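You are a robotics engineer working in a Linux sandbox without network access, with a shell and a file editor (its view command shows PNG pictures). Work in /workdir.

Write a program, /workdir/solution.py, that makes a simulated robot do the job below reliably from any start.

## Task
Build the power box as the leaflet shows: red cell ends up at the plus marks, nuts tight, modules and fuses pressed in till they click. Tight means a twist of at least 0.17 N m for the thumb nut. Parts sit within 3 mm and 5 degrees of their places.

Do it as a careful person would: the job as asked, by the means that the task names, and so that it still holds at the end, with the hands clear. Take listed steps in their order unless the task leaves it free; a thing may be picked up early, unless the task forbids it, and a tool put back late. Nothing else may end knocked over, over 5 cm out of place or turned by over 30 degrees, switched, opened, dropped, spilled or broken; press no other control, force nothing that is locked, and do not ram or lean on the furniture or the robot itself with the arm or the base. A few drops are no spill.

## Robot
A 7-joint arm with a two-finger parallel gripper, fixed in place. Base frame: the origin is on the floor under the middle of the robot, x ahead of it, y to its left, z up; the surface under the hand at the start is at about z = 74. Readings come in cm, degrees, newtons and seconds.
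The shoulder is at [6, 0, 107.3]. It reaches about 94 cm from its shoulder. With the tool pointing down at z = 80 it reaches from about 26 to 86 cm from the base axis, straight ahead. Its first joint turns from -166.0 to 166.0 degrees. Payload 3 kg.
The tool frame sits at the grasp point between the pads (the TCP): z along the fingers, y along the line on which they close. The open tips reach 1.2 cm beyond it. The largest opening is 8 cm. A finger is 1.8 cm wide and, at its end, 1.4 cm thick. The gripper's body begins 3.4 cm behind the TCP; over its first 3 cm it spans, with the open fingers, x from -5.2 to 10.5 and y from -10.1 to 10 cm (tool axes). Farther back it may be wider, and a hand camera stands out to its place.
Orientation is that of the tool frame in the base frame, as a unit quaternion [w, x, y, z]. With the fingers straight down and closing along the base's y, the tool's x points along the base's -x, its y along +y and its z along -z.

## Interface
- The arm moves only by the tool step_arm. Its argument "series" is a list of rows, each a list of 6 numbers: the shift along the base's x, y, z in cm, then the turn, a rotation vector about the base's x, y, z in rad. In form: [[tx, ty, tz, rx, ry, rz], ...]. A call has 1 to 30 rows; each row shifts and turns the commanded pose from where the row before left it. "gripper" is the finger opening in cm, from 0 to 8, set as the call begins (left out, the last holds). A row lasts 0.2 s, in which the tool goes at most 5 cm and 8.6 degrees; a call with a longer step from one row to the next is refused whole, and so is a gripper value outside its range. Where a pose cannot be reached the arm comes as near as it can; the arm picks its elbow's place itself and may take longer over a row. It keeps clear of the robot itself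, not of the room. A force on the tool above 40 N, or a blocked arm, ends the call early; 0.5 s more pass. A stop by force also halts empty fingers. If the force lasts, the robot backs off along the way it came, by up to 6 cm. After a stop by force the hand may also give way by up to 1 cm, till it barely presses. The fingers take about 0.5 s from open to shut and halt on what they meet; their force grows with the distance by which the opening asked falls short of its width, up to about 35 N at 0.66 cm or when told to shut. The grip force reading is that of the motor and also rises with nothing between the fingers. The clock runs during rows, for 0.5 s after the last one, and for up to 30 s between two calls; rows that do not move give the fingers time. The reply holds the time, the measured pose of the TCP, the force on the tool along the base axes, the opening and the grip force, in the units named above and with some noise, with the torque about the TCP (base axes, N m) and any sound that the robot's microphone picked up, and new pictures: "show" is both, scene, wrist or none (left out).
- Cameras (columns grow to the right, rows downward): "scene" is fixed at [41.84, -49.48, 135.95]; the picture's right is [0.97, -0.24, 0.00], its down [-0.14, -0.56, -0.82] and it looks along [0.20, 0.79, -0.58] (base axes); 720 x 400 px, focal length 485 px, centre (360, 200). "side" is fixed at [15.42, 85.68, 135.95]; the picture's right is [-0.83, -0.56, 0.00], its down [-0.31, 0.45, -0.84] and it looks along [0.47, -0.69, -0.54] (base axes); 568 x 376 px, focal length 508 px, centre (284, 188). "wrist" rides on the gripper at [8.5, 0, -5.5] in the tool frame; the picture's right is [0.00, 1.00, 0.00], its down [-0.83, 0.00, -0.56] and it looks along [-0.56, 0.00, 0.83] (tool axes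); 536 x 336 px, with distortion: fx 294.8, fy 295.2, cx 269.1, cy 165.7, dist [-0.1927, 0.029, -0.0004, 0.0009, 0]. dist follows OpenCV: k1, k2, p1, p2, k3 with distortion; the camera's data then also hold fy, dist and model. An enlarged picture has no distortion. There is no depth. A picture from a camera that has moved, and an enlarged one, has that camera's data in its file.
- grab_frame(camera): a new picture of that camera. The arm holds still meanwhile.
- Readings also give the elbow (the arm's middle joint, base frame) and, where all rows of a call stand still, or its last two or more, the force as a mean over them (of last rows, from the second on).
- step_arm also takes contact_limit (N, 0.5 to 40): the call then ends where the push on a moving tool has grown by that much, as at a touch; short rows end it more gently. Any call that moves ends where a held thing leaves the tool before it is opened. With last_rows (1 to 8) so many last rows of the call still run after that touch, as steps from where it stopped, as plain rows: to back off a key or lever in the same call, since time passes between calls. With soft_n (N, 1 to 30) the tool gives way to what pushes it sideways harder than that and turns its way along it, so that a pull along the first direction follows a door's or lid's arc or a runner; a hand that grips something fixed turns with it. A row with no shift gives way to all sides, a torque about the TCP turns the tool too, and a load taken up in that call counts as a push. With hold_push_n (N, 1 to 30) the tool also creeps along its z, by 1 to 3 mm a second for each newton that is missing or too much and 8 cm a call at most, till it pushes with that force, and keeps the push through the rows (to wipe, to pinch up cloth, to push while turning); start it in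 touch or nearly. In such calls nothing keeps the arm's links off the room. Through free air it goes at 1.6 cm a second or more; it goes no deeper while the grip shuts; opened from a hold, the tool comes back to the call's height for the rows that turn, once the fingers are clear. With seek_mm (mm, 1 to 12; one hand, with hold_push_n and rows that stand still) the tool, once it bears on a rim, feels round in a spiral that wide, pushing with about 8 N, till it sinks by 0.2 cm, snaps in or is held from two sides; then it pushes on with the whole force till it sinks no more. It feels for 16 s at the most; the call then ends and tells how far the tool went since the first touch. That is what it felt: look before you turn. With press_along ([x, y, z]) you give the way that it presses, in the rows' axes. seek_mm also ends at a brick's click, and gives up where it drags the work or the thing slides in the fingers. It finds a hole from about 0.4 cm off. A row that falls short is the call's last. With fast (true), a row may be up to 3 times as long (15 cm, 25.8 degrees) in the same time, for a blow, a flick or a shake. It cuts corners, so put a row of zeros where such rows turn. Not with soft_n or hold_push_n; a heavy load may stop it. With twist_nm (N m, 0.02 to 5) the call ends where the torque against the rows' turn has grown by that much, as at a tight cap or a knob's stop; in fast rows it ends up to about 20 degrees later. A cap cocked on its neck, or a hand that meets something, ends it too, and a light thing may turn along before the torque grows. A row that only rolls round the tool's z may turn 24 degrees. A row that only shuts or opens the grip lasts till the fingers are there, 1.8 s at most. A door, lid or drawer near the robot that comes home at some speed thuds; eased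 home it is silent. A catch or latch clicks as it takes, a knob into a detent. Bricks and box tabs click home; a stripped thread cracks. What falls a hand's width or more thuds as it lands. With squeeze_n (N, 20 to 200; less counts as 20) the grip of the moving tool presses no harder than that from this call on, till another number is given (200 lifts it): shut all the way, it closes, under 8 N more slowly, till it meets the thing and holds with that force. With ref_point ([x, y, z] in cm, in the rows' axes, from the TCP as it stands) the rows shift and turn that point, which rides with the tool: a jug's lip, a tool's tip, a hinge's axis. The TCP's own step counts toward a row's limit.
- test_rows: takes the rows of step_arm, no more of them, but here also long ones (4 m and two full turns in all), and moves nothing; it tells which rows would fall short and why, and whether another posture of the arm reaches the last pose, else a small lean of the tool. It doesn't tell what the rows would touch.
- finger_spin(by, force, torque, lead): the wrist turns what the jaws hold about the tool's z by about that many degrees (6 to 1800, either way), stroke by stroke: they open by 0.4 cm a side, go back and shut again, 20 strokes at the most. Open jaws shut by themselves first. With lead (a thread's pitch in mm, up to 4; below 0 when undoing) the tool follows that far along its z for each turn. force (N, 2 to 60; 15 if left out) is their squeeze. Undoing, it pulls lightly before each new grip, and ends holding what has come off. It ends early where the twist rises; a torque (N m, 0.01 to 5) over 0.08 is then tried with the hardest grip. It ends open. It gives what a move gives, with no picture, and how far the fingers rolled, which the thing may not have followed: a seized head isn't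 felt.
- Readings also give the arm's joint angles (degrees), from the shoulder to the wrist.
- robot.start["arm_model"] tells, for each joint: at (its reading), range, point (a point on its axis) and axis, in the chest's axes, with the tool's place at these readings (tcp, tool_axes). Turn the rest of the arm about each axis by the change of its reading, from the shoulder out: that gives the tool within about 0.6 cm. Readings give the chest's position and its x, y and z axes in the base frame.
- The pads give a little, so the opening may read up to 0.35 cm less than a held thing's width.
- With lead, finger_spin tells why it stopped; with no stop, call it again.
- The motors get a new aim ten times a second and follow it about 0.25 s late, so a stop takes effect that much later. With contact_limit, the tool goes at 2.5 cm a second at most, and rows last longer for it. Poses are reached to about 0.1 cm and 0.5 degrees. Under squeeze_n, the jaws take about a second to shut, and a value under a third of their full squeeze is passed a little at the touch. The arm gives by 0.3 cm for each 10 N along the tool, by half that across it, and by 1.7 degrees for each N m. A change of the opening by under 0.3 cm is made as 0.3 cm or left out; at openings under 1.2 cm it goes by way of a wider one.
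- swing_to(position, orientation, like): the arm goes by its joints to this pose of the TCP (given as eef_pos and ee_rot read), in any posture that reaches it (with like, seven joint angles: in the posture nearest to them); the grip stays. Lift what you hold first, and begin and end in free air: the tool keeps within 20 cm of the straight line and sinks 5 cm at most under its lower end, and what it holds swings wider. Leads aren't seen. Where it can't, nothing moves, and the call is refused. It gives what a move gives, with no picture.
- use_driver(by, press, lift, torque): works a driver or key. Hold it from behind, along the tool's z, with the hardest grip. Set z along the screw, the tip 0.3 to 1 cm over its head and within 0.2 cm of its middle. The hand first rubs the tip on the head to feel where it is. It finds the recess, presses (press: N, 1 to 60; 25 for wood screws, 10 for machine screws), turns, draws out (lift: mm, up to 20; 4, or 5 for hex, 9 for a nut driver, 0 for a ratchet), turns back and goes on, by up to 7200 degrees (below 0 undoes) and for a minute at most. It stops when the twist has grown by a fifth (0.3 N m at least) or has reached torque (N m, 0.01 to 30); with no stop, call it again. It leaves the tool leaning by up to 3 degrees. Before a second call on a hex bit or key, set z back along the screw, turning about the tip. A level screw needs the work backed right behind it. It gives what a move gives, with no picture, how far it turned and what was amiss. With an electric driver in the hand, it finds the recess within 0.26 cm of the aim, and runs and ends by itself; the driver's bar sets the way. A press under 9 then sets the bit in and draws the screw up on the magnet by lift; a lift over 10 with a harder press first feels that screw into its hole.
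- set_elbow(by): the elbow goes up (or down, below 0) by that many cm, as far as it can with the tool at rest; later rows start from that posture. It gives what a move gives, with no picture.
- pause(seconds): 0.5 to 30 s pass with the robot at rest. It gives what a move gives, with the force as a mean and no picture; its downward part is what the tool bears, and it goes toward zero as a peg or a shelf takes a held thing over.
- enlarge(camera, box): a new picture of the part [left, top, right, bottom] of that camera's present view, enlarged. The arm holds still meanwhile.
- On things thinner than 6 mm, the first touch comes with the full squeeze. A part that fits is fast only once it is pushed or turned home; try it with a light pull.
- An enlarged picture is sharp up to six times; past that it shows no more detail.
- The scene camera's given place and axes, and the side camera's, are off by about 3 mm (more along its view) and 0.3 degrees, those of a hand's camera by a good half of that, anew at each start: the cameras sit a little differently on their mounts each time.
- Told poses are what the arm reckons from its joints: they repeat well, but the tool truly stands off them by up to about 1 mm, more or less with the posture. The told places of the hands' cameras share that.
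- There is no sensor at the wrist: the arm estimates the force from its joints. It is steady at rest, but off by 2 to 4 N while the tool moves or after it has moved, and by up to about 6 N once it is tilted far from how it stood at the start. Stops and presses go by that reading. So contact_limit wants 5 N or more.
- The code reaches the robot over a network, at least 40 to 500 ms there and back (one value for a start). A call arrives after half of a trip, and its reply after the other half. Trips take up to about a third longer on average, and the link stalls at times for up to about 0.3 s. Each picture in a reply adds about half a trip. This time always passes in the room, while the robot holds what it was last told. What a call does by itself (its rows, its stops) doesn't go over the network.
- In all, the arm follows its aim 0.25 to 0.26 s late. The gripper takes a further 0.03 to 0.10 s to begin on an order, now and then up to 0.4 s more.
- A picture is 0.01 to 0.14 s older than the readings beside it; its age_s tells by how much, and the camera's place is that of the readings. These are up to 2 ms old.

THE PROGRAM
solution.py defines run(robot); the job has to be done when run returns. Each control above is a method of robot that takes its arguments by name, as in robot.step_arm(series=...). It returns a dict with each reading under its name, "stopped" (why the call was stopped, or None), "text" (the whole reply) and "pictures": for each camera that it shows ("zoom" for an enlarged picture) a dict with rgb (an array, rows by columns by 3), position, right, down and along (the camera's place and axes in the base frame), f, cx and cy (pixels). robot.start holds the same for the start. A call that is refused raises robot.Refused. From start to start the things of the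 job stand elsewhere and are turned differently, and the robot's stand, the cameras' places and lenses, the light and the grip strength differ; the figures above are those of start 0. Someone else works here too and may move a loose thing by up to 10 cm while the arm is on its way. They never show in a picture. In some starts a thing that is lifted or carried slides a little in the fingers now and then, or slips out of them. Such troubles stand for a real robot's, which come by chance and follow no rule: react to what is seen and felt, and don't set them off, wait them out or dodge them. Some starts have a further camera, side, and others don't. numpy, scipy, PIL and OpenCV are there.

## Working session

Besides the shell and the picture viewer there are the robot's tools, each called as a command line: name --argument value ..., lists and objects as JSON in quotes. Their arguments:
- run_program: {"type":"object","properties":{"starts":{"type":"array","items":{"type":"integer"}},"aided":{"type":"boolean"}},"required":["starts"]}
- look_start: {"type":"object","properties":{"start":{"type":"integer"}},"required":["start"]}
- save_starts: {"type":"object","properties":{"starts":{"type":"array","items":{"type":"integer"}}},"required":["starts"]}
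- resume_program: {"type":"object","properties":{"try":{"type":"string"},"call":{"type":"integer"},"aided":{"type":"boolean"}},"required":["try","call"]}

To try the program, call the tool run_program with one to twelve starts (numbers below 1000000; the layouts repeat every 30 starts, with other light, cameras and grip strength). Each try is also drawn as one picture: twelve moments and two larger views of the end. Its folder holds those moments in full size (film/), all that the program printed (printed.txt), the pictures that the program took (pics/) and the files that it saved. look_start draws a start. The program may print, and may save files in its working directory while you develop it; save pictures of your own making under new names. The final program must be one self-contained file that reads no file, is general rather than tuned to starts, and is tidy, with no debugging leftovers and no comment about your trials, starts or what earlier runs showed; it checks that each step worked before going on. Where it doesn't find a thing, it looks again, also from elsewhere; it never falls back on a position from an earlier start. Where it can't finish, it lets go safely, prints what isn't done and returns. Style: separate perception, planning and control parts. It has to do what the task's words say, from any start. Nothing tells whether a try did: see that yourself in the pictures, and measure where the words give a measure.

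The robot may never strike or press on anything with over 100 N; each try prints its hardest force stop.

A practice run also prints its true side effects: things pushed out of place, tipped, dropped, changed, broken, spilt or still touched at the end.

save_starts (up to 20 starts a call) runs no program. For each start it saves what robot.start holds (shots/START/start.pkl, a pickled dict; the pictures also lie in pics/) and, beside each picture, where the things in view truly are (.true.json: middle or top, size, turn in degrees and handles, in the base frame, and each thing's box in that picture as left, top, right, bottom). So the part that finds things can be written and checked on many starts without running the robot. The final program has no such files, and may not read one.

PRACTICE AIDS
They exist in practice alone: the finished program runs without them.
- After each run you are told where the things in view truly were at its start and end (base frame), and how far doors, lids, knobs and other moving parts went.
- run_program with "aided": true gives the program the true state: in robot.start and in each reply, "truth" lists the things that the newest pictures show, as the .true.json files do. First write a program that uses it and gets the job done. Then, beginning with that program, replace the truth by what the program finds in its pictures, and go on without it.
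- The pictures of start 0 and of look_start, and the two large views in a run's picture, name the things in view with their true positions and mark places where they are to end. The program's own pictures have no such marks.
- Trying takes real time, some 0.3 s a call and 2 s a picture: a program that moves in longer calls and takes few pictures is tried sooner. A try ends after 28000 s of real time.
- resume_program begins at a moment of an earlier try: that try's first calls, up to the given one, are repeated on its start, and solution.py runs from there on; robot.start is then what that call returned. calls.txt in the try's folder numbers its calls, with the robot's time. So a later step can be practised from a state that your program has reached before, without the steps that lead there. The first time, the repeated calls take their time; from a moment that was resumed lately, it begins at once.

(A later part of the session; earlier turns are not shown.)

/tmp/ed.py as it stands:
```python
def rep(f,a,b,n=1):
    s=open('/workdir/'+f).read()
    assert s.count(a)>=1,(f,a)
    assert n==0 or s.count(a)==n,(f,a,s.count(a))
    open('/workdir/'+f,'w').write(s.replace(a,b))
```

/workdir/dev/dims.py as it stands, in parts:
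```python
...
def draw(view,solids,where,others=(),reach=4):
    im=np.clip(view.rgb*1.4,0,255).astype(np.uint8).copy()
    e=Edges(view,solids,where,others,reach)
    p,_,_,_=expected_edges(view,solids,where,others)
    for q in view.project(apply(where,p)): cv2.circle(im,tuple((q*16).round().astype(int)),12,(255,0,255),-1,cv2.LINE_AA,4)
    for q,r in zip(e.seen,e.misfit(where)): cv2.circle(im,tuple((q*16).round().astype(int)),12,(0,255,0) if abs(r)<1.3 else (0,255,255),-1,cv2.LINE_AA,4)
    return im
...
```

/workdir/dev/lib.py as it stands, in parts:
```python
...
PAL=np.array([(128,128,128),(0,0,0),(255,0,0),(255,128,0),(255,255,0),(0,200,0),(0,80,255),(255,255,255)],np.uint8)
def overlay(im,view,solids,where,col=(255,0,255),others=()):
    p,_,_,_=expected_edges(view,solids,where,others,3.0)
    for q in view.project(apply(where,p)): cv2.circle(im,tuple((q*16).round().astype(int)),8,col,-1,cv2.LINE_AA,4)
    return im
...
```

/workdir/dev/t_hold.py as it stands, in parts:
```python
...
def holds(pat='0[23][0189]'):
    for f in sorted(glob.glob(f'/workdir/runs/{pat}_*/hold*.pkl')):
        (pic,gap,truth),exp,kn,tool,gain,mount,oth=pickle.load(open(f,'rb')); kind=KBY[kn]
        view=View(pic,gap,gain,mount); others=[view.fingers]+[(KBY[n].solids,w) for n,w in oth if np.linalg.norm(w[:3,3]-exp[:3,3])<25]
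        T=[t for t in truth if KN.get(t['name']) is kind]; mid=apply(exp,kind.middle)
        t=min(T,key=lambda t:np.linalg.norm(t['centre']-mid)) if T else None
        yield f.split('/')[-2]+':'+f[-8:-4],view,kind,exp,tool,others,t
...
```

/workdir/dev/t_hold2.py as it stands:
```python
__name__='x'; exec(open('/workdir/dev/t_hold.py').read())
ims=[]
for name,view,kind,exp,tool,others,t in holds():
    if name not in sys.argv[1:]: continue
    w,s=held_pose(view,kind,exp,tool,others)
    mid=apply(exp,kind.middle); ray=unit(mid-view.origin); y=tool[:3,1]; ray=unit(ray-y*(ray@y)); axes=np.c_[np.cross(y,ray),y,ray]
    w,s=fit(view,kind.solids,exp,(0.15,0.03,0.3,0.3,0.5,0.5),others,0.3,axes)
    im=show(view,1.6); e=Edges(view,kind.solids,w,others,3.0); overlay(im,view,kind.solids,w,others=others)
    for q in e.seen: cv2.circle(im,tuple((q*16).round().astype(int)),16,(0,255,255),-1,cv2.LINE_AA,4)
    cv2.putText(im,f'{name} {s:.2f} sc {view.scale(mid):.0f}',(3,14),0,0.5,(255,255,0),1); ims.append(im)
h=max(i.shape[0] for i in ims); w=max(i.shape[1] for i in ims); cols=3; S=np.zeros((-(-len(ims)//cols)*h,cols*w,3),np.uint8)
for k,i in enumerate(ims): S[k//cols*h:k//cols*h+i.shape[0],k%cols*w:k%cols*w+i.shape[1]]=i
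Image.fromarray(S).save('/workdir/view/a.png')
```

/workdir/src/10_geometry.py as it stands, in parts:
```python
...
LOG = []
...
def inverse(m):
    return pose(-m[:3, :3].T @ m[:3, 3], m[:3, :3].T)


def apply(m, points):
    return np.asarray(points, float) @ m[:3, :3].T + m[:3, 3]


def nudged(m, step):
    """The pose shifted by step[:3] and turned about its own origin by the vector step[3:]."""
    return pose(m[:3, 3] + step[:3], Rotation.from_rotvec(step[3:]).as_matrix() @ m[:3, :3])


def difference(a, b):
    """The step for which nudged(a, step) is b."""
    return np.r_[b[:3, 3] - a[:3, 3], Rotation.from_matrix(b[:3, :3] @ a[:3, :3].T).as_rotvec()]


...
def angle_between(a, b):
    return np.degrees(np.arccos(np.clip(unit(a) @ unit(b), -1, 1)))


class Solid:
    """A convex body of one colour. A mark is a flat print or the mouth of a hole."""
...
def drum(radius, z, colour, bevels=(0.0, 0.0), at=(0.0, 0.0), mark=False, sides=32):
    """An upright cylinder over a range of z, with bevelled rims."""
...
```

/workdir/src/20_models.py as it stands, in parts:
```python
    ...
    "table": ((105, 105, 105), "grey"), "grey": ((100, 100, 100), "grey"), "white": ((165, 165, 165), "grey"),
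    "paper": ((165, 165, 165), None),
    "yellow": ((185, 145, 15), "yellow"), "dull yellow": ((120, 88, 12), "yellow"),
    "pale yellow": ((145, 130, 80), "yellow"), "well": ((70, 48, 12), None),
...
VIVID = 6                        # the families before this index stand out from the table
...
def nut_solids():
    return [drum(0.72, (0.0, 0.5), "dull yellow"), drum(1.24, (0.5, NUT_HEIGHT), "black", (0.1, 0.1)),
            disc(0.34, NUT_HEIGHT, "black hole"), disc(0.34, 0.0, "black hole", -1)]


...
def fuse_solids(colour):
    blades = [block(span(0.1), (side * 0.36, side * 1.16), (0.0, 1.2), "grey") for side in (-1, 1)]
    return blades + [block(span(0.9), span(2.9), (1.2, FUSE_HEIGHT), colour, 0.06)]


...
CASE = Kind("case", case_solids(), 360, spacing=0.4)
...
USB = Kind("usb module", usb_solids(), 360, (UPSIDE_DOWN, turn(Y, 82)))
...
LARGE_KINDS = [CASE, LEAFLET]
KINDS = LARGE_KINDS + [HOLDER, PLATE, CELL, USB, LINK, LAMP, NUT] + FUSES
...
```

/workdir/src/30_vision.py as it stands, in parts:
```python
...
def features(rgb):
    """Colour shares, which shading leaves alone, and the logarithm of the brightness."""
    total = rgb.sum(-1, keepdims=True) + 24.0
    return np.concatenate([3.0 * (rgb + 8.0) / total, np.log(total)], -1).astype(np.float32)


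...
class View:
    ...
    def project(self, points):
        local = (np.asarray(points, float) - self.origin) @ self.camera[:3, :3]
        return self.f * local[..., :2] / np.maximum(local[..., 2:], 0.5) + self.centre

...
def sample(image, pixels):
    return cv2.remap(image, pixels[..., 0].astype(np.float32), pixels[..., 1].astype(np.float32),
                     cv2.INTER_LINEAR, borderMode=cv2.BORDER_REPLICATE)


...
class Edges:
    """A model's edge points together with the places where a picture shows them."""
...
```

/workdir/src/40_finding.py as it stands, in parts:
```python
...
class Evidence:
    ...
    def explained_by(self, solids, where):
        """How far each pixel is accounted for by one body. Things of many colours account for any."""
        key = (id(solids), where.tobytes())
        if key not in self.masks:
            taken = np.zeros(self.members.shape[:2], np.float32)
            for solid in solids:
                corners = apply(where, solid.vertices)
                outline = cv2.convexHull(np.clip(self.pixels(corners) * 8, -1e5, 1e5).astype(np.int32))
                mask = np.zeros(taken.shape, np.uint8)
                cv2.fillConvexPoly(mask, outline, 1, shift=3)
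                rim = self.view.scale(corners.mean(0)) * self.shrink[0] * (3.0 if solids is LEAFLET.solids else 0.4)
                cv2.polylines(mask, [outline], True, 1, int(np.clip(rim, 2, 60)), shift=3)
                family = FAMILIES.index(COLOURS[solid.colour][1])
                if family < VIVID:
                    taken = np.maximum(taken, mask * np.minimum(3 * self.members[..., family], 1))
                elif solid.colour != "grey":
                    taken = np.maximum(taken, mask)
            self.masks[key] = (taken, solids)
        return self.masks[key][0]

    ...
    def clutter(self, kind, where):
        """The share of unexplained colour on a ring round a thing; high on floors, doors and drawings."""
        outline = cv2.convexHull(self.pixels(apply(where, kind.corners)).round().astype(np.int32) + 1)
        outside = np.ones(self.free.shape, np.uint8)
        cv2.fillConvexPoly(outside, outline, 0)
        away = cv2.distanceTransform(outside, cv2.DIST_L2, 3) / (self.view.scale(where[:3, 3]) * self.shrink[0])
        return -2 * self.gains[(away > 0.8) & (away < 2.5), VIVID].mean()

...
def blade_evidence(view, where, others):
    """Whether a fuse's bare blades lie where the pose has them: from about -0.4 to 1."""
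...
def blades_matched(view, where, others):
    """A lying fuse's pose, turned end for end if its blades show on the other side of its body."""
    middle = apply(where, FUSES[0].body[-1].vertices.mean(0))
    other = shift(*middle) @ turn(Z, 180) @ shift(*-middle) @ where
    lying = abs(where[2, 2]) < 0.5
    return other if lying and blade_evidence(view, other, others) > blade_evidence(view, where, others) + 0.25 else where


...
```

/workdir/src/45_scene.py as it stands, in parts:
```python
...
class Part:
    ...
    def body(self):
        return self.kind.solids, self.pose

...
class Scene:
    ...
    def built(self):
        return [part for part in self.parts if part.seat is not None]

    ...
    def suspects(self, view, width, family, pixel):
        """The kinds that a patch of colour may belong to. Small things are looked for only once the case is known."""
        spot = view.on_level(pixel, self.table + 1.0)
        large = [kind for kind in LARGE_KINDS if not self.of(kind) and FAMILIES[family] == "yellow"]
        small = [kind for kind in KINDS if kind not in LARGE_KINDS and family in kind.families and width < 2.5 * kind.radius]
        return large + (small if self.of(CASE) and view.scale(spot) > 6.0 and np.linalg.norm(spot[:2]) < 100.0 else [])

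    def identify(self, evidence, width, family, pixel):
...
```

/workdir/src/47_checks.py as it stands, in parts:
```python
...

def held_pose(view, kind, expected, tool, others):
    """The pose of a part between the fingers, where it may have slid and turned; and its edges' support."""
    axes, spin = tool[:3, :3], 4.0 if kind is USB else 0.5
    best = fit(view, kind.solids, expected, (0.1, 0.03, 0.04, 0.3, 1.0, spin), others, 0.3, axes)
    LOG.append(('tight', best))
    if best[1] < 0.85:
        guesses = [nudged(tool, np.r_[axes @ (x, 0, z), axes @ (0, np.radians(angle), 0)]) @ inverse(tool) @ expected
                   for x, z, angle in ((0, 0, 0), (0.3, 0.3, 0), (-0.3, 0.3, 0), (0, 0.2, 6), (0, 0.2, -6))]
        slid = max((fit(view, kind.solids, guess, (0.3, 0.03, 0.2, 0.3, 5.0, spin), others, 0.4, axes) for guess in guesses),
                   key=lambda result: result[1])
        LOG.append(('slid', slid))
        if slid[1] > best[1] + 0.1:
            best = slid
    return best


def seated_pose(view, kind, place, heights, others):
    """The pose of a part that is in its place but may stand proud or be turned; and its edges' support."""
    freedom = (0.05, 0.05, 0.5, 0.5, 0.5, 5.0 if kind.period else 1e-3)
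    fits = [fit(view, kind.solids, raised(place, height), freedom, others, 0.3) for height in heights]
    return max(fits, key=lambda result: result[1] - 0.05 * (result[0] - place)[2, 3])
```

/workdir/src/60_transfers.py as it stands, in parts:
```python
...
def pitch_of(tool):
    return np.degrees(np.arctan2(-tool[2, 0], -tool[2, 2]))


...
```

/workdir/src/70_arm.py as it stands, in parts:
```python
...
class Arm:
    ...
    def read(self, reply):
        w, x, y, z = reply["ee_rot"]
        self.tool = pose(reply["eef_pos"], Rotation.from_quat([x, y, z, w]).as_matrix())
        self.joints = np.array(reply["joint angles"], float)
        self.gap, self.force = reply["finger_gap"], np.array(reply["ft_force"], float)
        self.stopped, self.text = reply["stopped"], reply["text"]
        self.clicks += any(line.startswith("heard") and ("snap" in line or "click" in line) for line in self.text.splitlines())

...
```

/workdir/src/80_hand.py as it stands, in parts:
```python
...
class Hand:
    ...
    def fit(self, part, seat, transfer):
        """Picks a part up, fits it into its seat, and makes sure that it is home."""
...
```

```bash
cd /workdir; grep -E "TRY|soft|open \(|PLAN|setback" runs/035_start2/printed.txt | cut -c1-130 | sed 's/ tool.*\] \[.*//; s/^\[[0-9]* [0-9]*s\] *//' | paste -sd' ' | sed 's/TRY/\nTRY/g' | cut -c1-150
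```

```text
PLAN yellow fuse [54.9, -15.9, 74.5] stage [52.0, -16.0] yaw 19>-60 pitch 30>-60 w 2.9 open 4.9 level 5 true-est [-0.0, 0 
TRY 1 variant 0 pitch -59 gap 2.75 [-0.8, -1.5, 2.8] dz 0.22 open ([52.1, -16.0, 75.7], 0, -60.0) 
TRY 2 variant 1 pitch -59 gap 2.75 [-1.1, -1.2, 1.8] dz 0.38 open ([52.0, -16.0, 75.7], 0, -61.0) 
TRY 3 variant 0 pitch -59 gap 2.78 [-1.3, -1.4, 2.4] dz 0.14 open ([52.0, -15.9, 75.7], 0, -60.0) 
TRY 4 variant 1 pitch -59 gap 2.82 [-1.5, -0.3, 1.7] dz 0.07 open ([52.1, -16.0, 75.7], 0, -60.0) 
TRY 5 variant 0 pitch -59 gap 2.82 [-0.2, -2.2, 1.2] dz 0.08 open ([52.2, -16.1, 75.7], 0, -61.0) 
TRY 6 variant 1 pitch -59 gap 2.82 [-1.0, -1.6, 2.1] dz 0.13 open ([52.1, -16.0, 75.7], 0, -61.0) 
TRY 7 variant 0 pitch -59 gap 2.82 [-1.5, -1.1, 0.0] dz 0.11 open ([52.1, -16.1, 75.7], 0, -60.0) 
TRY 8 variant 1 pitch -59 gap 2.82 [-1.2, -3.3, 2.8] dz 0.08 open ([52.0, -15.9, 75.7], 0, -60.0) 
TRY 9 variant 0 pitch -59 gap 2.82 [0.8, -0.3, 1.0] dz 0.07 open ([52.0, -16.0, 75.7], 0, -60.0) 
TRY 10 variant 1 pitch -59 gap 2.78 [-2.8, -2.3, 0.8] dz 0.14 open ([52.0, -15.9, 75.7], 0, -60.0) 
TRY 11 variant 0 pitch -59 gap 2.82 [-0.3, -1.0, 2.4] dz 0.1 open ([52.0, -16.0, 75.7], 0, -61.0) 
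TRY 12 variant 1 pitch -59 gap 2.82 [-0.6, -1.7, 0.8] dz 0.07 open ([52.0, -15.9, 75.7], 0, -61.0) 
TRY 13 variant 0 pitch -59 gap 2.78 [-0.3, 0.4, 2.1] dz 0.16 open ([52.0, -16.0, 75.7], 0, -60.0) 
TRY 14 variant 1 pitch -59 gap 2.82 [-0.4, -0.2, 1.9] dz 0.1 open ([52.0, -15.9, 75.7], 0, -60.0) 
TRY 15 variant 0 pitch -59 gap 2.78 [-0.6, -1.1, 1.2] dz 0.14 open ([50.5, -13.2, 74.4], 90, 119.0) PLAN yellow fuse [50.5, -13.2, 74.5] stage [52.0, 
TRY 16 variant 1 pitch 42 gap 2.82 [-0.4, -0.1, 2.1] dz -0.1 open ([52.0, -13.9, 75.7], 0, -91.0) 
TRY 17 variant 0 pitch 42 gap 2.82 [0.0, -0.1, 1.4] dz 0.17 open ([52.1, -14.0, 75.7], 0, -91.0) 
TRY 18 variant 1 pitch 42 gap 2.82 [-0.4, -0.4, 2.0] dz 0.12 open ([52.0, -14.0, 75.7], 0, -91.0) 
TRY 19 variant 0 pitch 42 gap 2.82 [-1.7, 0.1, 2.7] dz 0.11 open ([52.0, -13.9, 75.7], 0, -91.0) 
TRY 20 variant 1 pitch 42 gap 2.78 [0.3, -0.5, 1.8] dz 0.16 open ([51.8, -13.9, 75.7], 0, -91.0) 
TRY 21 variant 0 pitch 42 gap 2.82 [-1.0, -1.4, 1.1] dz 0.06 open ([52.0, -13.9, 75.7], 0, -90.0) 
TRY 22 variant 1 pitch 42 gap 2.82 [0.3, -1.0, 1.4] dz 0.1 open ([52.0, -14.0, 75.7], 0, -90.0) 
TRY 23 variant 0 pitch 42 gap 2.82 [-1.2, -0.3, -0.1] dz 0.09 open ([52.0, -13.9, 75.7], 0, -90.0) 
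TRY 24 variant 1 pitch 42 gap 2.82 [0.1, -1.0, 2.4] dz 0.11 open ([52.0, -14.1, 75.7], 0, -90.0) 
TRY 25 variant 0 pitch 42 gap 2.82 [-0.6, -1.0, 0.9] dz 0.12 open ([52.1, -14.0, 75.7], 0, -90.0) 
TRY 26 variant 1 pitch 42 gap 2.82 [0.0, -0.8, 0.9] dz 0.09 open ([52.0, -14.0, 75.7], 0, -90.0) 
TRY 27 variant 0 pitch 42 gap 2.82 [-0.9, -1.5, 2.6] dz 0.1 open ([52.0, -14.1, 75.7], 0, -90.0) 
TRY 28 variant 1 pitch 42 gap 2.82 [-0.3, -0.4, 1.0] dz 0.18 open ([52.0, -14.0, 75.7], 0, -90.0) 
TRY 29 variant 0 pitch 42 gap 2.82 [-2.1, -1.0, 2.1] dz 0.13 open ([52.1, -14.0, 75.7], 0, -89.0) 
TRY 30 variant 1 pitch 42 gap 2.82 [-0.3, 0.0, 2.0] dz 0.15 open ([52.0, -14.0, 75.7], 0, -89.0) 
TRY 31 variant 0 pitch 42 gap 2.82 [-0.8, 0.5, 2.5] dz 0.16 open ([52.1, -14.0, 75.7], 0, -89.0) 
TRY 32 variant 1 pitch 42 gap 2.78 [0.4, -1.3, 2.0] dz 0.15 open ([52.0, -13.9, 75.7], 0, -88.0) 
TRY 33 variant 0 pitch 42 gap 2.82 [0.7, -0.4, 0.4] dz 0.12 open ([52.1, -13.9, 75.7], 0, -88.0) 
TRY 34 variant 1 pitch 42 gap 2.78 [0.2, -1.8, 2.0] dz 0.14 open ([52.1, -13.9, 75.7], 0, -87.0) 
TRY 35 variant 0 pitch 42 gap 2.78 [-0.9, -1.2, 2.0] dz 0.21 open ([51.9, -13.8, 75.7], 0, -88.0) 
TRY 36 variant 1 pitch 42 gap 2.82 [0.8, -1.3, 1.6] dz 0.08 open ([52.0, -14.0, 75.7], 0, -88.0) 
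TRY 37 variant 0 pitch 42 gap 2.82 [-0.5, -1.5, 1.2] dz 0.13 open ([52.0, -14.0, 75.7], 0, -88.0) 
TRY 38 variant 1 pitch 42 gap 2.82 [0.0, -1.4, 0.9] dz 0.09 open ([52.0, -14.0, 75.7], 0, -88.0) 
TRY 39 variant 0 pitch 42 gap 2.82 [-0.6, -0.9, 1.2] dz 0.15 open ([52.1, -14.1, 75.7], 0, -88.0) 
TRY 40 variant 1 pitch 42 gap 2.78 [-0.8, 0.1, 2.8] dz 0.18 open ([52.1, -14.0, 75.7], 0, -88.0)
```

```bash
cd /workdir; for r in runs/028_* runs/029_* runs/031_*; do awk -v r=$r '/PLAN thumb nut.*HOME/{p=1} p&&/(tight|slid|case|ease_in|spin )/{l=$0; sub(/^\[[0-9]+ [0-9]+s\] +/,"",l); sub(/ tilt.*/,"",l); sub(/\[.fingers rolled: /,"",l); sub(/, .stopped.*asked for.\]/,"",l); print substr(r,6) ": " l} /spin (True|False)|setback/{p=0}' $r/printed.txt; done | grep -v "^.*: case" | cut -c1-120
```

```text
028_start19: tight [0.03, 0.02, 0.02] [0.0, -0.2, 0.0] sup 0.94 true-est [-0.05, -0.01, 0.11]
028_start19: ease_in True calls 1 [-0.05, -0.01, -0.01] [1.3, -2.6, 0.9]
028_start19: spin False 900.0'] [67.02, 33.96, 86.88] [0.9, -3.4, 0.1]
028_start19: tight [0.02, -0.02, 0.01] [-0.0, -0.6, 0.0] sup 0.95 true-est [-0.03, 0.01, 0.07]
028_start19: ease_in True calls 1 [-0.12, -0.01, 0.03] [-1.9, -1.7, -0.9]
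028_start19: spin False 900.0'] [66.98, 28.36, 86.92] [-2.0, -1.3, 0.3]
028_start6: tight [-0.0, -0.01, 0.02] [-0.0, -0.1, 0.0] sup 0.97 true-est [-0.22, -0.04, 0.08]
028_start6: ease_in True calls 1 [-0.01, 0.06, 0.02] [0.1, 0.1, 0.4]
028_start6: spin False 900.0'] [77.59, 17.78, 86.83] [0.3, -1.3, 1.9]
028_start6: tight [0.01, -0.01, 0.03] [0.0, -0.0, -0.0] sup 0.97 true-est [-0.05, 0.06, 0.16]
028_start6: ease_in True calls 1 [0.07, 0.01, -0.01] [2.0, 0.0, 0.4]
028_start6: spin False 900.0'] [76.98, 12.2, 86.91] [2.3, -0.8, -0.4]
029_start2: tight [-0.04, -0.02, 0.03] [-0.0, 0.1, 0.0] sup 0.87 true-est [-0.16, -0.06, 0.06]
029_start2: ease_in True calls 1 [0.0, -0.07, -0.02] [0.8, -0.6, -0.5]
029_start2: spin False 900.0'] [66.16, 14.12, 86.72] [0.7, 0.5, -0.9]
029_start2: tight [0.01, 0.0, 0.0] [0.0, -0.0, 0.0] sup 0.0 true-est [-0.51, 0.02, 1.3]
029_start2: slid [0.41, 0.01, 0.58] [0.0, 0.9, -0.0] sup 0.37 true-est [-0.91, 0.01, 0.71]
029_start2: ease_in True calls 5 [-1.07, 0.33, -0.09] [2.0, -0.9, -1.4]
029_start2: spin False 900.0'] [64.67, 9.06, 87.41] [0.8, 1.1, -2.3]
029_start3: tight [-0.03, -0.0, 0.01] [0.0, -0.2, -0.0] sup 0.79 true-est [-0.08, -0.07, 0.04]
029_start3: slid [-0.24, -0.01, 0.14] [-0.0, -2.3, -0.0] sup 0.88 true-est [0.13, -0.07, -0.09]
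029_start3: ease_in True calls 1 [0.0, -0.02, -0.04] [0.1, -2.7, 2.5]
029_start3: spin False 900.0'] [65.98, -6.35, 86.74] [-0.1, -1.9, 0.4]
029_start3: tight [-0.04, 0.02, 0.01] [0.0, -0.0, 0.0] sup 0.9 true-est [-0.05, -0.06, 0.02]
029_start3: ease_in True calls 1 [0.02, 0.02, -0.04] [-0.7, -2.5, 3.5]
029_start3: spin False 900.0'] [66.01, -11.96, 86.66] [2.1, -3.2, 1.9]
029_start4: tight [0.02, 0.01, 0.05] [0.0, 0.2, -0.0] sup 0.93 true-est [0.0, -0.01, 0.08]
029_start4: ease_in True calls 1 [-0.04, -0.06, -0.03] [0.8, -0.8, 1.1]
029_start4: spin False 900.0'] [66.49, 23.45, 86.75] [1.0, -0.5, 0.1]
029_start4: tight [-0.04, -0.01, 0.04] [-0.0, 0.5, -0.0] sup 0.95 true-est [-0.07, 0.02, 0.04]
029_start4: ease_in True calls 1 [-0.03, 0.0, -0.03] [0.1, -0.9, 0.6]
029_start4: spin False 900.0'] [66.7, 17.82, 86.77] [-0.9, -1.6, -0.7]
031_start1: tight [-0.0, 0.01, 0.0] [0.0, -0.3, -0.0] sup 0.86 true-est [-0.1, -0.01, -0.04]
031_start1: ease_in True calls 1 [-0.04, -0.02, -0.02] [-1.0, 0.3, 0.8]
031_start1: spin True 454.0' [70.41, 25.52, 86.21] [0.2, -0.3, -1.2]
031_start1: tight [0.01, -0.01, 0.01] [-0.0, -0.3, 0.0] sup 0.94 true-est [-0.03, 0.01, -0.05]
031_start1: ease_in True calls 1 [-0.0, -0.01, -0.04] [-0.3, -0.6, -0.1]
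031_start1: spin True 335.0' [71.37, 19.97, 86.33] [0.4, -1.1, -1.1]
031_start2: tight [0.02, -0.02, 0.03] [-0.0, -0.1, 0.0] sup 0.9 true-est [-0.16, 0.04, 0.09]
031_start2: ease_in True calls 1 [-0.02, 0.01, -0.02] [0.1, -1.1, -0.1]
031_start2: spin True 400.0' [66.21, 14.07, 86.51] [0.9, 0.4, -0.9]
031_start2: tight [0.04, 0.01, 0.03] [0.0, -0.3, -0.0] sup 0.85 true-est [-0.15, 0.07, 0.06]
031_start2: ease_in True calls 1 [-0.06, 0.03, -0.04] [-0.1, -1.2, -0.5]
031_start2: spin True 2.0' [66.08, 8.48, 86.58] [0.8, -1.0, -1.8]
031_start5: tight [0.01, 0.02, 0.01] [0.0, -0.3, -0.0] sup 0.88 true-est [-0.07, -0.01, 0.06]
031_start5: ease_in True calls 1 [-0.03, 0.07, -0.02] [1.1, -1.0, 0.4]
031_start5: spin True 118.0' [67.13, 27.96, 86.38] [1.2, -0.1, -0.2]
031_start5: tight [0.0, -0.01, 0.02] [-0.0, -0.2, -0.0] sup 0.94 true-est [-0.06, 0.07, 0.09]
031_start5: ease_in True calls 1 [-0.02, -0.01, -0.05] [2.4, -1.4, 1.6]
031_start5: spin True 314.0' [66.89, 22.31, 86.68] [1.3, -0.8, 0.9]
031_start7: tight [-0.03, -0.02, 0.01] [-0.1, -0.3, -0.0] sup 0.79 true-est [0.06, 0.16, -0.01]
031_start7: slid [-0.2, -0.02, 0.12] [-0.1, -2.2, -0.0] sup 1.0 true-est [0.23, 0.16, -0.12]
031_start7: ease_in True calls 1 [-0.03, -0.04, -0.12] [-1.0, 1.4, -2.6]
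031_start7: spin False 0.0', 'stopped: the jaws are shut, and hold nothing'] [66.92, 26.45, 87.2] [-0.3, 1.2, -0.4]
031_start7: tight [0.01, 0.0, 0.02] [0.0, -0.3, -0.0] sup 0.81 true-est [-0.07, 0.18, 0.03]
031_start7: slid [-0.21, 0.0, 0.15] [0.0, -2.6, -0.0] sup 0.97 true-est [0.14, 0.18, -0.1]
031_start7: ease_in True calls 1 [-0.05, 0.05, -0.11] [-2.2, 0.0, -1.4]
031_start7: spin True 411.0' [67.0, 26.24, 87.14] [0.0, 0.5, -0.4]
031_start7: tight [0.01, -0.02, 0.0] [-0.0, -0.6, 0.0] sup 0.68 true-est [-0.04, 0.15, 0.04]
031_start7: slid [-0.18, -0.02, 0.12] [-0.0, -2.9, -0.0] sup 0.97 true-est [0.14, 0.15, -0.08]
031_start7: ease_in True calls 1 [-0.01, 0.02, -0.16] [0.9, 1.3, -0.6]
031_start7: spin True 343.0' [68.49, 20.82, 86.8] [0.3, 1.8, 0.2]
```

```bash
cd /workdir; python3 - <<'E'
exec(open('dev/ed.py').read())
rep('src/20_models.py','''    "paper": ((165, 165, 165), None),
''','''    "paper": ((165, 165, 165), None), "steel": ((100, 100, 100), "grey"), "brass": ((120, 88, 12), "yellow"),
''')
rep('src/20_models.py','''drum(0.72, (0.0, 0.5), "dull yellow")''','''drum(0.72, (0.0, 0.5), "brass")''')
rep('src/20_models.py','''(0.0, 1.2), "grey") for side''','''(0.0, 1.2), "steel") for side''')
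rep('src/40_finding.py','''elif solid.colour != "grey":''','''elif solid.colour not in ("grey", "steel"):''')
rep('src/40_finding.py','''        return -2 * self.gains[(away > 0.8) & (away < 2.5), VIVID].mean()''','''        ring = self.gains[(away > 0.8) & (away < 2.5), VIVID]
        return -2 * ring.mean() if len(ring) else 1.0''')
rep('src/40_finding.py','''    lying = abs(where[2, 2]) < 0.5
    return other if lying and blade_evidence(view, other, others) > blade_evidence(view, where, others) + 0.25 else where
''','''    if abs(where[2, 2]) > 0.5 or angle_between(view.origin - middle, Z) > 50.0:
        return where
    return other if blade_evidence(view, other, others) > blade_evidence(view, where, others) + 0.25 else where
''')
rep('src/40_finding.py','''"""A lying fuse's pose, turned end for end if its blades show on the other side of its body."""''','''"""A lying fuse's pose, turned end for end if from above its blades show on the other side of its body."""''')
rep('src/45_scene.py','''        small = [kind for kind in KINDS if kind not in LARGE_KINDS and family in kind.families and width < 2.5 * kind.radius]
''','''        small = [kind for kind in KINDS if kind not in LARGE_KINDS and family in kind.families and width < 2.5 * kind.radius
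                 and sum(part.kind is kind for part in self.built()) < kind.count]
''')
s=open('src/47_checks.py').read()
a=s.index('def held_pose'); b=s.index('def seated_pose')
s=s[:a]+'''def held_pose(view, kind, expected, tool, others):
    """The pose of a part between the fingers, where it may have slid down and turned; and its edges' support.

    Bare metal mirrors what is near it, so its edges are left out.
    """
    solids = [Solid(s.vertices, "unknown") if s.colour in ("steel", "brass") else s for s in kind.solids]
    axes, spin = tool[:3, :3], 4.0 if kind is USB else 0.5
    best = fit(view, solids, expected, (0.1, 0.03, 0.06, 0.3, 0.5, spin), others, 0.2, axes)
    LOG.append(('tight', best))
    if best[1] < 0.85:
        guesses = [nudged(tool, np.r_[0, 0, -drop, axes @ (0, np.radians(angle), 0)]) @ inverse(tool) @ expected
                   for drop, angle in ((0.3, 0), (0.55, 0), (0.8, 0), (0.45, 6), (0.45, -6))]
        fits = [fit(view, solids, guess, (0.15, 0.03, 0.15, 0.3, 3.0, spin), others, 0.3, axes) for guess in guesses]
        for where, support in fits:
            if apply(expected, kind.middle)[2] - apply(where, kind.middle)[2] > 0.25 and support - 0.1 > best[1]:
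                best = where, support - 0.1
                LOG.append(('slid', best))
    return best


'''+s[b:]
open('src/47_checks.py','w').write(s)
E
cat > dev/t_hold3.py <<'E'
__name__='x'; exec(open('/workdir/dev/t_hold.py').read())
import collections; S=collections.defaultdict(list)
for name,view,kind,exp,tool,others,t in holds(*sys.argv[1:]):
    LOG.clear(); w,s=held_pose(view,kind,exp,tool,others); ax=tool[:3,:3]
    mid=apply(exp,kind.middle); d=(apply(w,kind.middle)-mid)@ax; tr=(t['centre']-mid)@ax if t else np.zeros(3); rot=np.degrees(difference(exp,w)[3:]@ax)
    S[kind.name.split()[-1]].append(s)
    if s<0.7 or len(LOG)>1 or np.abs(tr-d)[[0,2]].max()>0.25: print(name,kind.name[:6].ljust(6),'pitch %4.0f'%pitch_of(tool),[l[0]+' %.2f'%l[1][1] for l in LOG],d.round(2),rot.round(1),'| true',tr.round(2),'tilt',t and t['tilt'],round(angle_between(exp[:3,2],Z)))
for k,v in S.items(): print(k,len(v),np.percentile(v,[0,10,50]).round(2))
E
python3 dev/t_hold3.py
```

```text
028_start19:0285 usb mo pitch    0 ['tight 0.72', 'slid 0.72'] [-0.01  0.01  0.37] [ 0.  -0.6 -1.3] | true [ 0.06 -0.03  0.45] tilt 1 0
028_start19:0699 orange pitch  -60 ['tight 0.66'] [-0.    0.01  0.05] [-0.   0.3  0.2] | true [-0.17 -0.01  0.09] tilt 0 0
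028_start6:0329 yellow pitch   42 ['tight 0.57'] [ 0.05 -0.    0.04] [-0.1  0.   0.2] | true [-0.11  0.03  0.08] tilt 1 0
029_start2:0095 cell   pitch   42 ['tight 0.69'] [0.   0.01 0.09] [-0.1 -0.   0.2] | true [-0.05  0.02  0.06] tilt 1 0
029_start2:0232 thumb  pitch    1 ['tight 0.00', 'slid 0.04', 'slid 0.29', 'slid 0.33'] [0.11 0.01 0.82] [ 0.  -3.2  0. ] | true [-0.5   0.02  1.3 ] tilt 26 1
029_start3:0343 orange pitch  -60 ['tight 0.64'] [-0.07 -0.01  0.1 ] [ 0.  -0.2 -0.2] | true [-0.12 -0.01  0.07] tilt 0 0
029_start3:0460 green  pitch  -60 ['tight 0.53'] [-0.    0.02  0.09] [ 0.3 -0.3 -0.2] | true [0.04 0.06 0.08] tilt 1 0
029_start4:0313 orange pitch  -60 ['tight 0.67', 'slid 0.89'] [-0.14 -0.02  0.36] [-0.2  5.   0. ] | true [-0.11  0.04  0.17] tilt 0 0
029_start4:0417 green  pitch  -60 ['tight 0.58'] [-0.03  0.01  0.13] [ 0.2 -0.1 -0.2] | true [-0.05 -0.01  0.16] tilt 0 0
031_start1:0335 yellow pitch   12 ['tight 0.62'] [ 0.05 -0.    0.04] [-0. -0.  0.] | true [ 0.03 -0.05  0.01] tilt 0 0
031_start1:0480 green  pitch  -60 ['tight 0.54'] [-0.03 -0.01  0.03] [-0.2 -0.1  0.2] | true [-0.08 -0.01  0.02] tilt 1 0
031_start2:0032 cell   pitch   -0 ['tight 0.40', 'slid 0.75', 'slid 0.75'] [-0.01  0.01  0.61] [ 0.  -0.6  0. ] | true [-0.09  0.01  0.7 ] tilt 180 180
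031_start2:0174 clamp  pitch    0 ['tight 0.18', 'slid 0.89', 'slid 0.90'] [0.02 0.   0.45] [ 0.  -0.4  0.1] | true [ 0.01 -0.04  0.46] tilt 0 0
031_start2:0414 green  pitch  -60 ['tight 0.53', 'slid 0.87'] [-0.17 -0.01  0.34] [-0.1  5.7  0. ] | true [-0.08 -0.04  0.12] tilt 0 0
031_start5:0303 yellow pitch   12 ['tight 0.58'] [0.06 0.02 0.02] [ 0.1 -0.  -0. ] | true [0.04 0.05 0.11] tilt 1 0
031_start5:0405 green  pitch  -60 ['tight 0.70', 'slid 0.90'] [-0.12 -0.01  0.29] [ 0.2  5.2 -0.4] | true [-0.1  -0.04  0.09] tilt 0 0
031_start5:0438 green  pitch  -60 ['tight 0.61', 'slid 0.90'] [-0.14  0.01  0.37] [0.  4.9 0.1] | true [-0.15  0.    0.21] tilt 0 0
031_start7:0207 thumb  pitch  -48 ['tight 1.00'] [0.01 0.03 0.04] [-0.   0.3  0.1] | true [-0.31  0.07  0.12] tilt 102 102
031_start7:0244 thumb  pitch  -48 ['tight 0.63', 'slid 0.65', 'slid 0.70'] [-0.16  0.01  0.35] [0. 4. 0.] | true [-0.36  0.02  0.27] tilt 12 12
031_start7:0348 yellow pitch   12 ['tight 0.57', 'slid 0.59', 'slid 0.59', 'slid 0.60'] [-0.05  0.02  0.38] [ 0.1 -5.6 -0. ] | true [-0.08  0.18  0.03] tilt 1 0
031_start7:0364 yellow pitch   12 ['tight 0.76'] [0.   0.01 0.01] [ 0.1 -0.  -0.1] | true [-0.27  0.03 -0.03] tilt 0 0
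031_start7:0408 orange pitch  -60 ['tight 0.45', 'slid 0.81'] [-0.31 -0.02  0.29] [-0.1  5.4 -0.1] | true [0.04 0.05 0.01] tilt 0 0
031_start7:0450 green  pitch  -60 ['tight 0.54', 'slid 0.81'] [-0.32 -0.    0.38] [-0.1  5.3  0.1] | true [0.07 0.04 0.09] tilt 0 0
cell 68 [0.69 0.78 0.88]
link 21 [0.71 0.77 0.9 ]
plate 9 [0.9  0.96 0.99]
nut 22 [0.33 0.78 0.92]
module 17 [0.72 0.84 0.92]
fuse 84 [0.53 0.68 0.94]
```

```bash
cd /workdir; python3 - <<'E'
s=open('dev/t_hold2.py').read()
s=s.replace("    w,s=fit(view,kind.solids,exp,(0.15,0.03,0.3,0.3,0.5,0.5),others,0.3,axes)\n","    sol=[Solid(x.vertices,'unknown') if x.colour in ('steel','brass') else x for x in kind.solids]\n").replace("Edges(view,kind.solids","Edges(view,sol").replace("overlay(im,view,kind.solids","overlay(im,view,sol")
open('dev/t_hold2.py','w').write(s)
E
python3 dev/t_hold2.py 031_start1:0335 031_start5:0303 028_start6:0329 031_start7:0348 031_start7:0341 029_start2:0095
```

```text
(no output)
```

View /workdir/view/a.png

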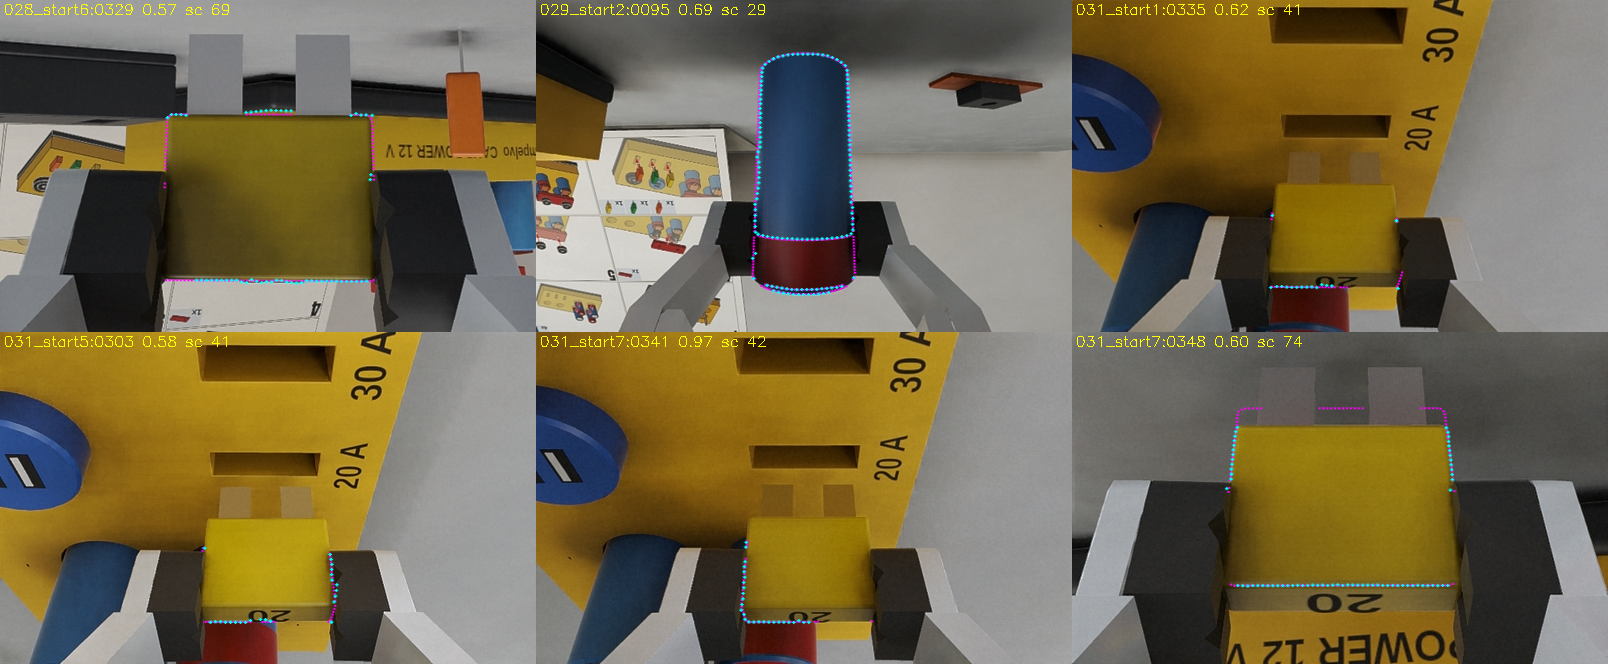

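```bash
cd /workdir; cat > /tmp/t.py <<'E'
__name__='x'; exec(open('/workdir/dev/t_hold.py').read())
for name,view,kind,exp,tool,others,t in holds():
    if kind.name!='yellow fuse' or abs(pitch_of(tool))>30 or exp[2,2]<.9: continue
    c=[w for s,w in others if s is CASE.solids]
    if not c: continue
    side=np.sign((view.origin-exp[:3,3])@exp[:3,0])
    g=np.mgrid[-1:1:5j,-1:1:5j].reshape(2,-1).T
    a=np.median(sample(view.rgb,view.project(apply(exp,np.c_[np.full(25,side*.45),g[:,0],1.6+.2*g[:,1]]))[None])[0],0)
    b=np.median(sample(view.rgb,view.project(apply(exp,np.c_[np.full(25,side*.45),1.9*np.sign(g[:,0]+.01),1.0+.2*g[:,1]]))[None])[0],0)
    print(name,a.round(),b.round(),(features(a)-features(b)).round(2))
E
python3 /tmp/t.py
```

```text
028_start19:0493 [88. 74.  9.] [97. 76. 16.] [ 0.01  0.08 -0.08 -0.09]
028_start6:0345 [113.  94.  15.] [106.  82.  20.] [-0.01  0.08 -0.07  0.06]
029_start3:0435 [121. 101.   9.] [108.  81.  16.] [-0.01  0.11 -0.11  0.11]
029_start4:0393 [100.  83.  11.] [107.  85.  20.] [ 0.02  0.08 -0.1  -0.08]
031_start1:0335 [87. 67.  2.] [87. 62. 12.] [ 0.05  0.11 -0.16 -0.03]
031_start2:0389 [110.  92.  12.] [108.  84.  20.] [ 0.01  0.09 -0.1   0.01]
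031_start5:0303 [113.  96.  11.] [83. 58. 10.] [-0.08  0.15 -0.08  0.33]
031_start7:0341 [96. 76.  8.] [101.  78.  18.] [ 0.05  0.07 -0.12 -0.08]
031_start7:0348 [94. 77.  9.] [43. 42. 41.] [ 0.48  0.25 -0.72  0.3 ]
031_start7:0364 [101.  82.   3.] [90. 63. 12.] [ 0.01  0.16 -0.17  0.1 ]
```

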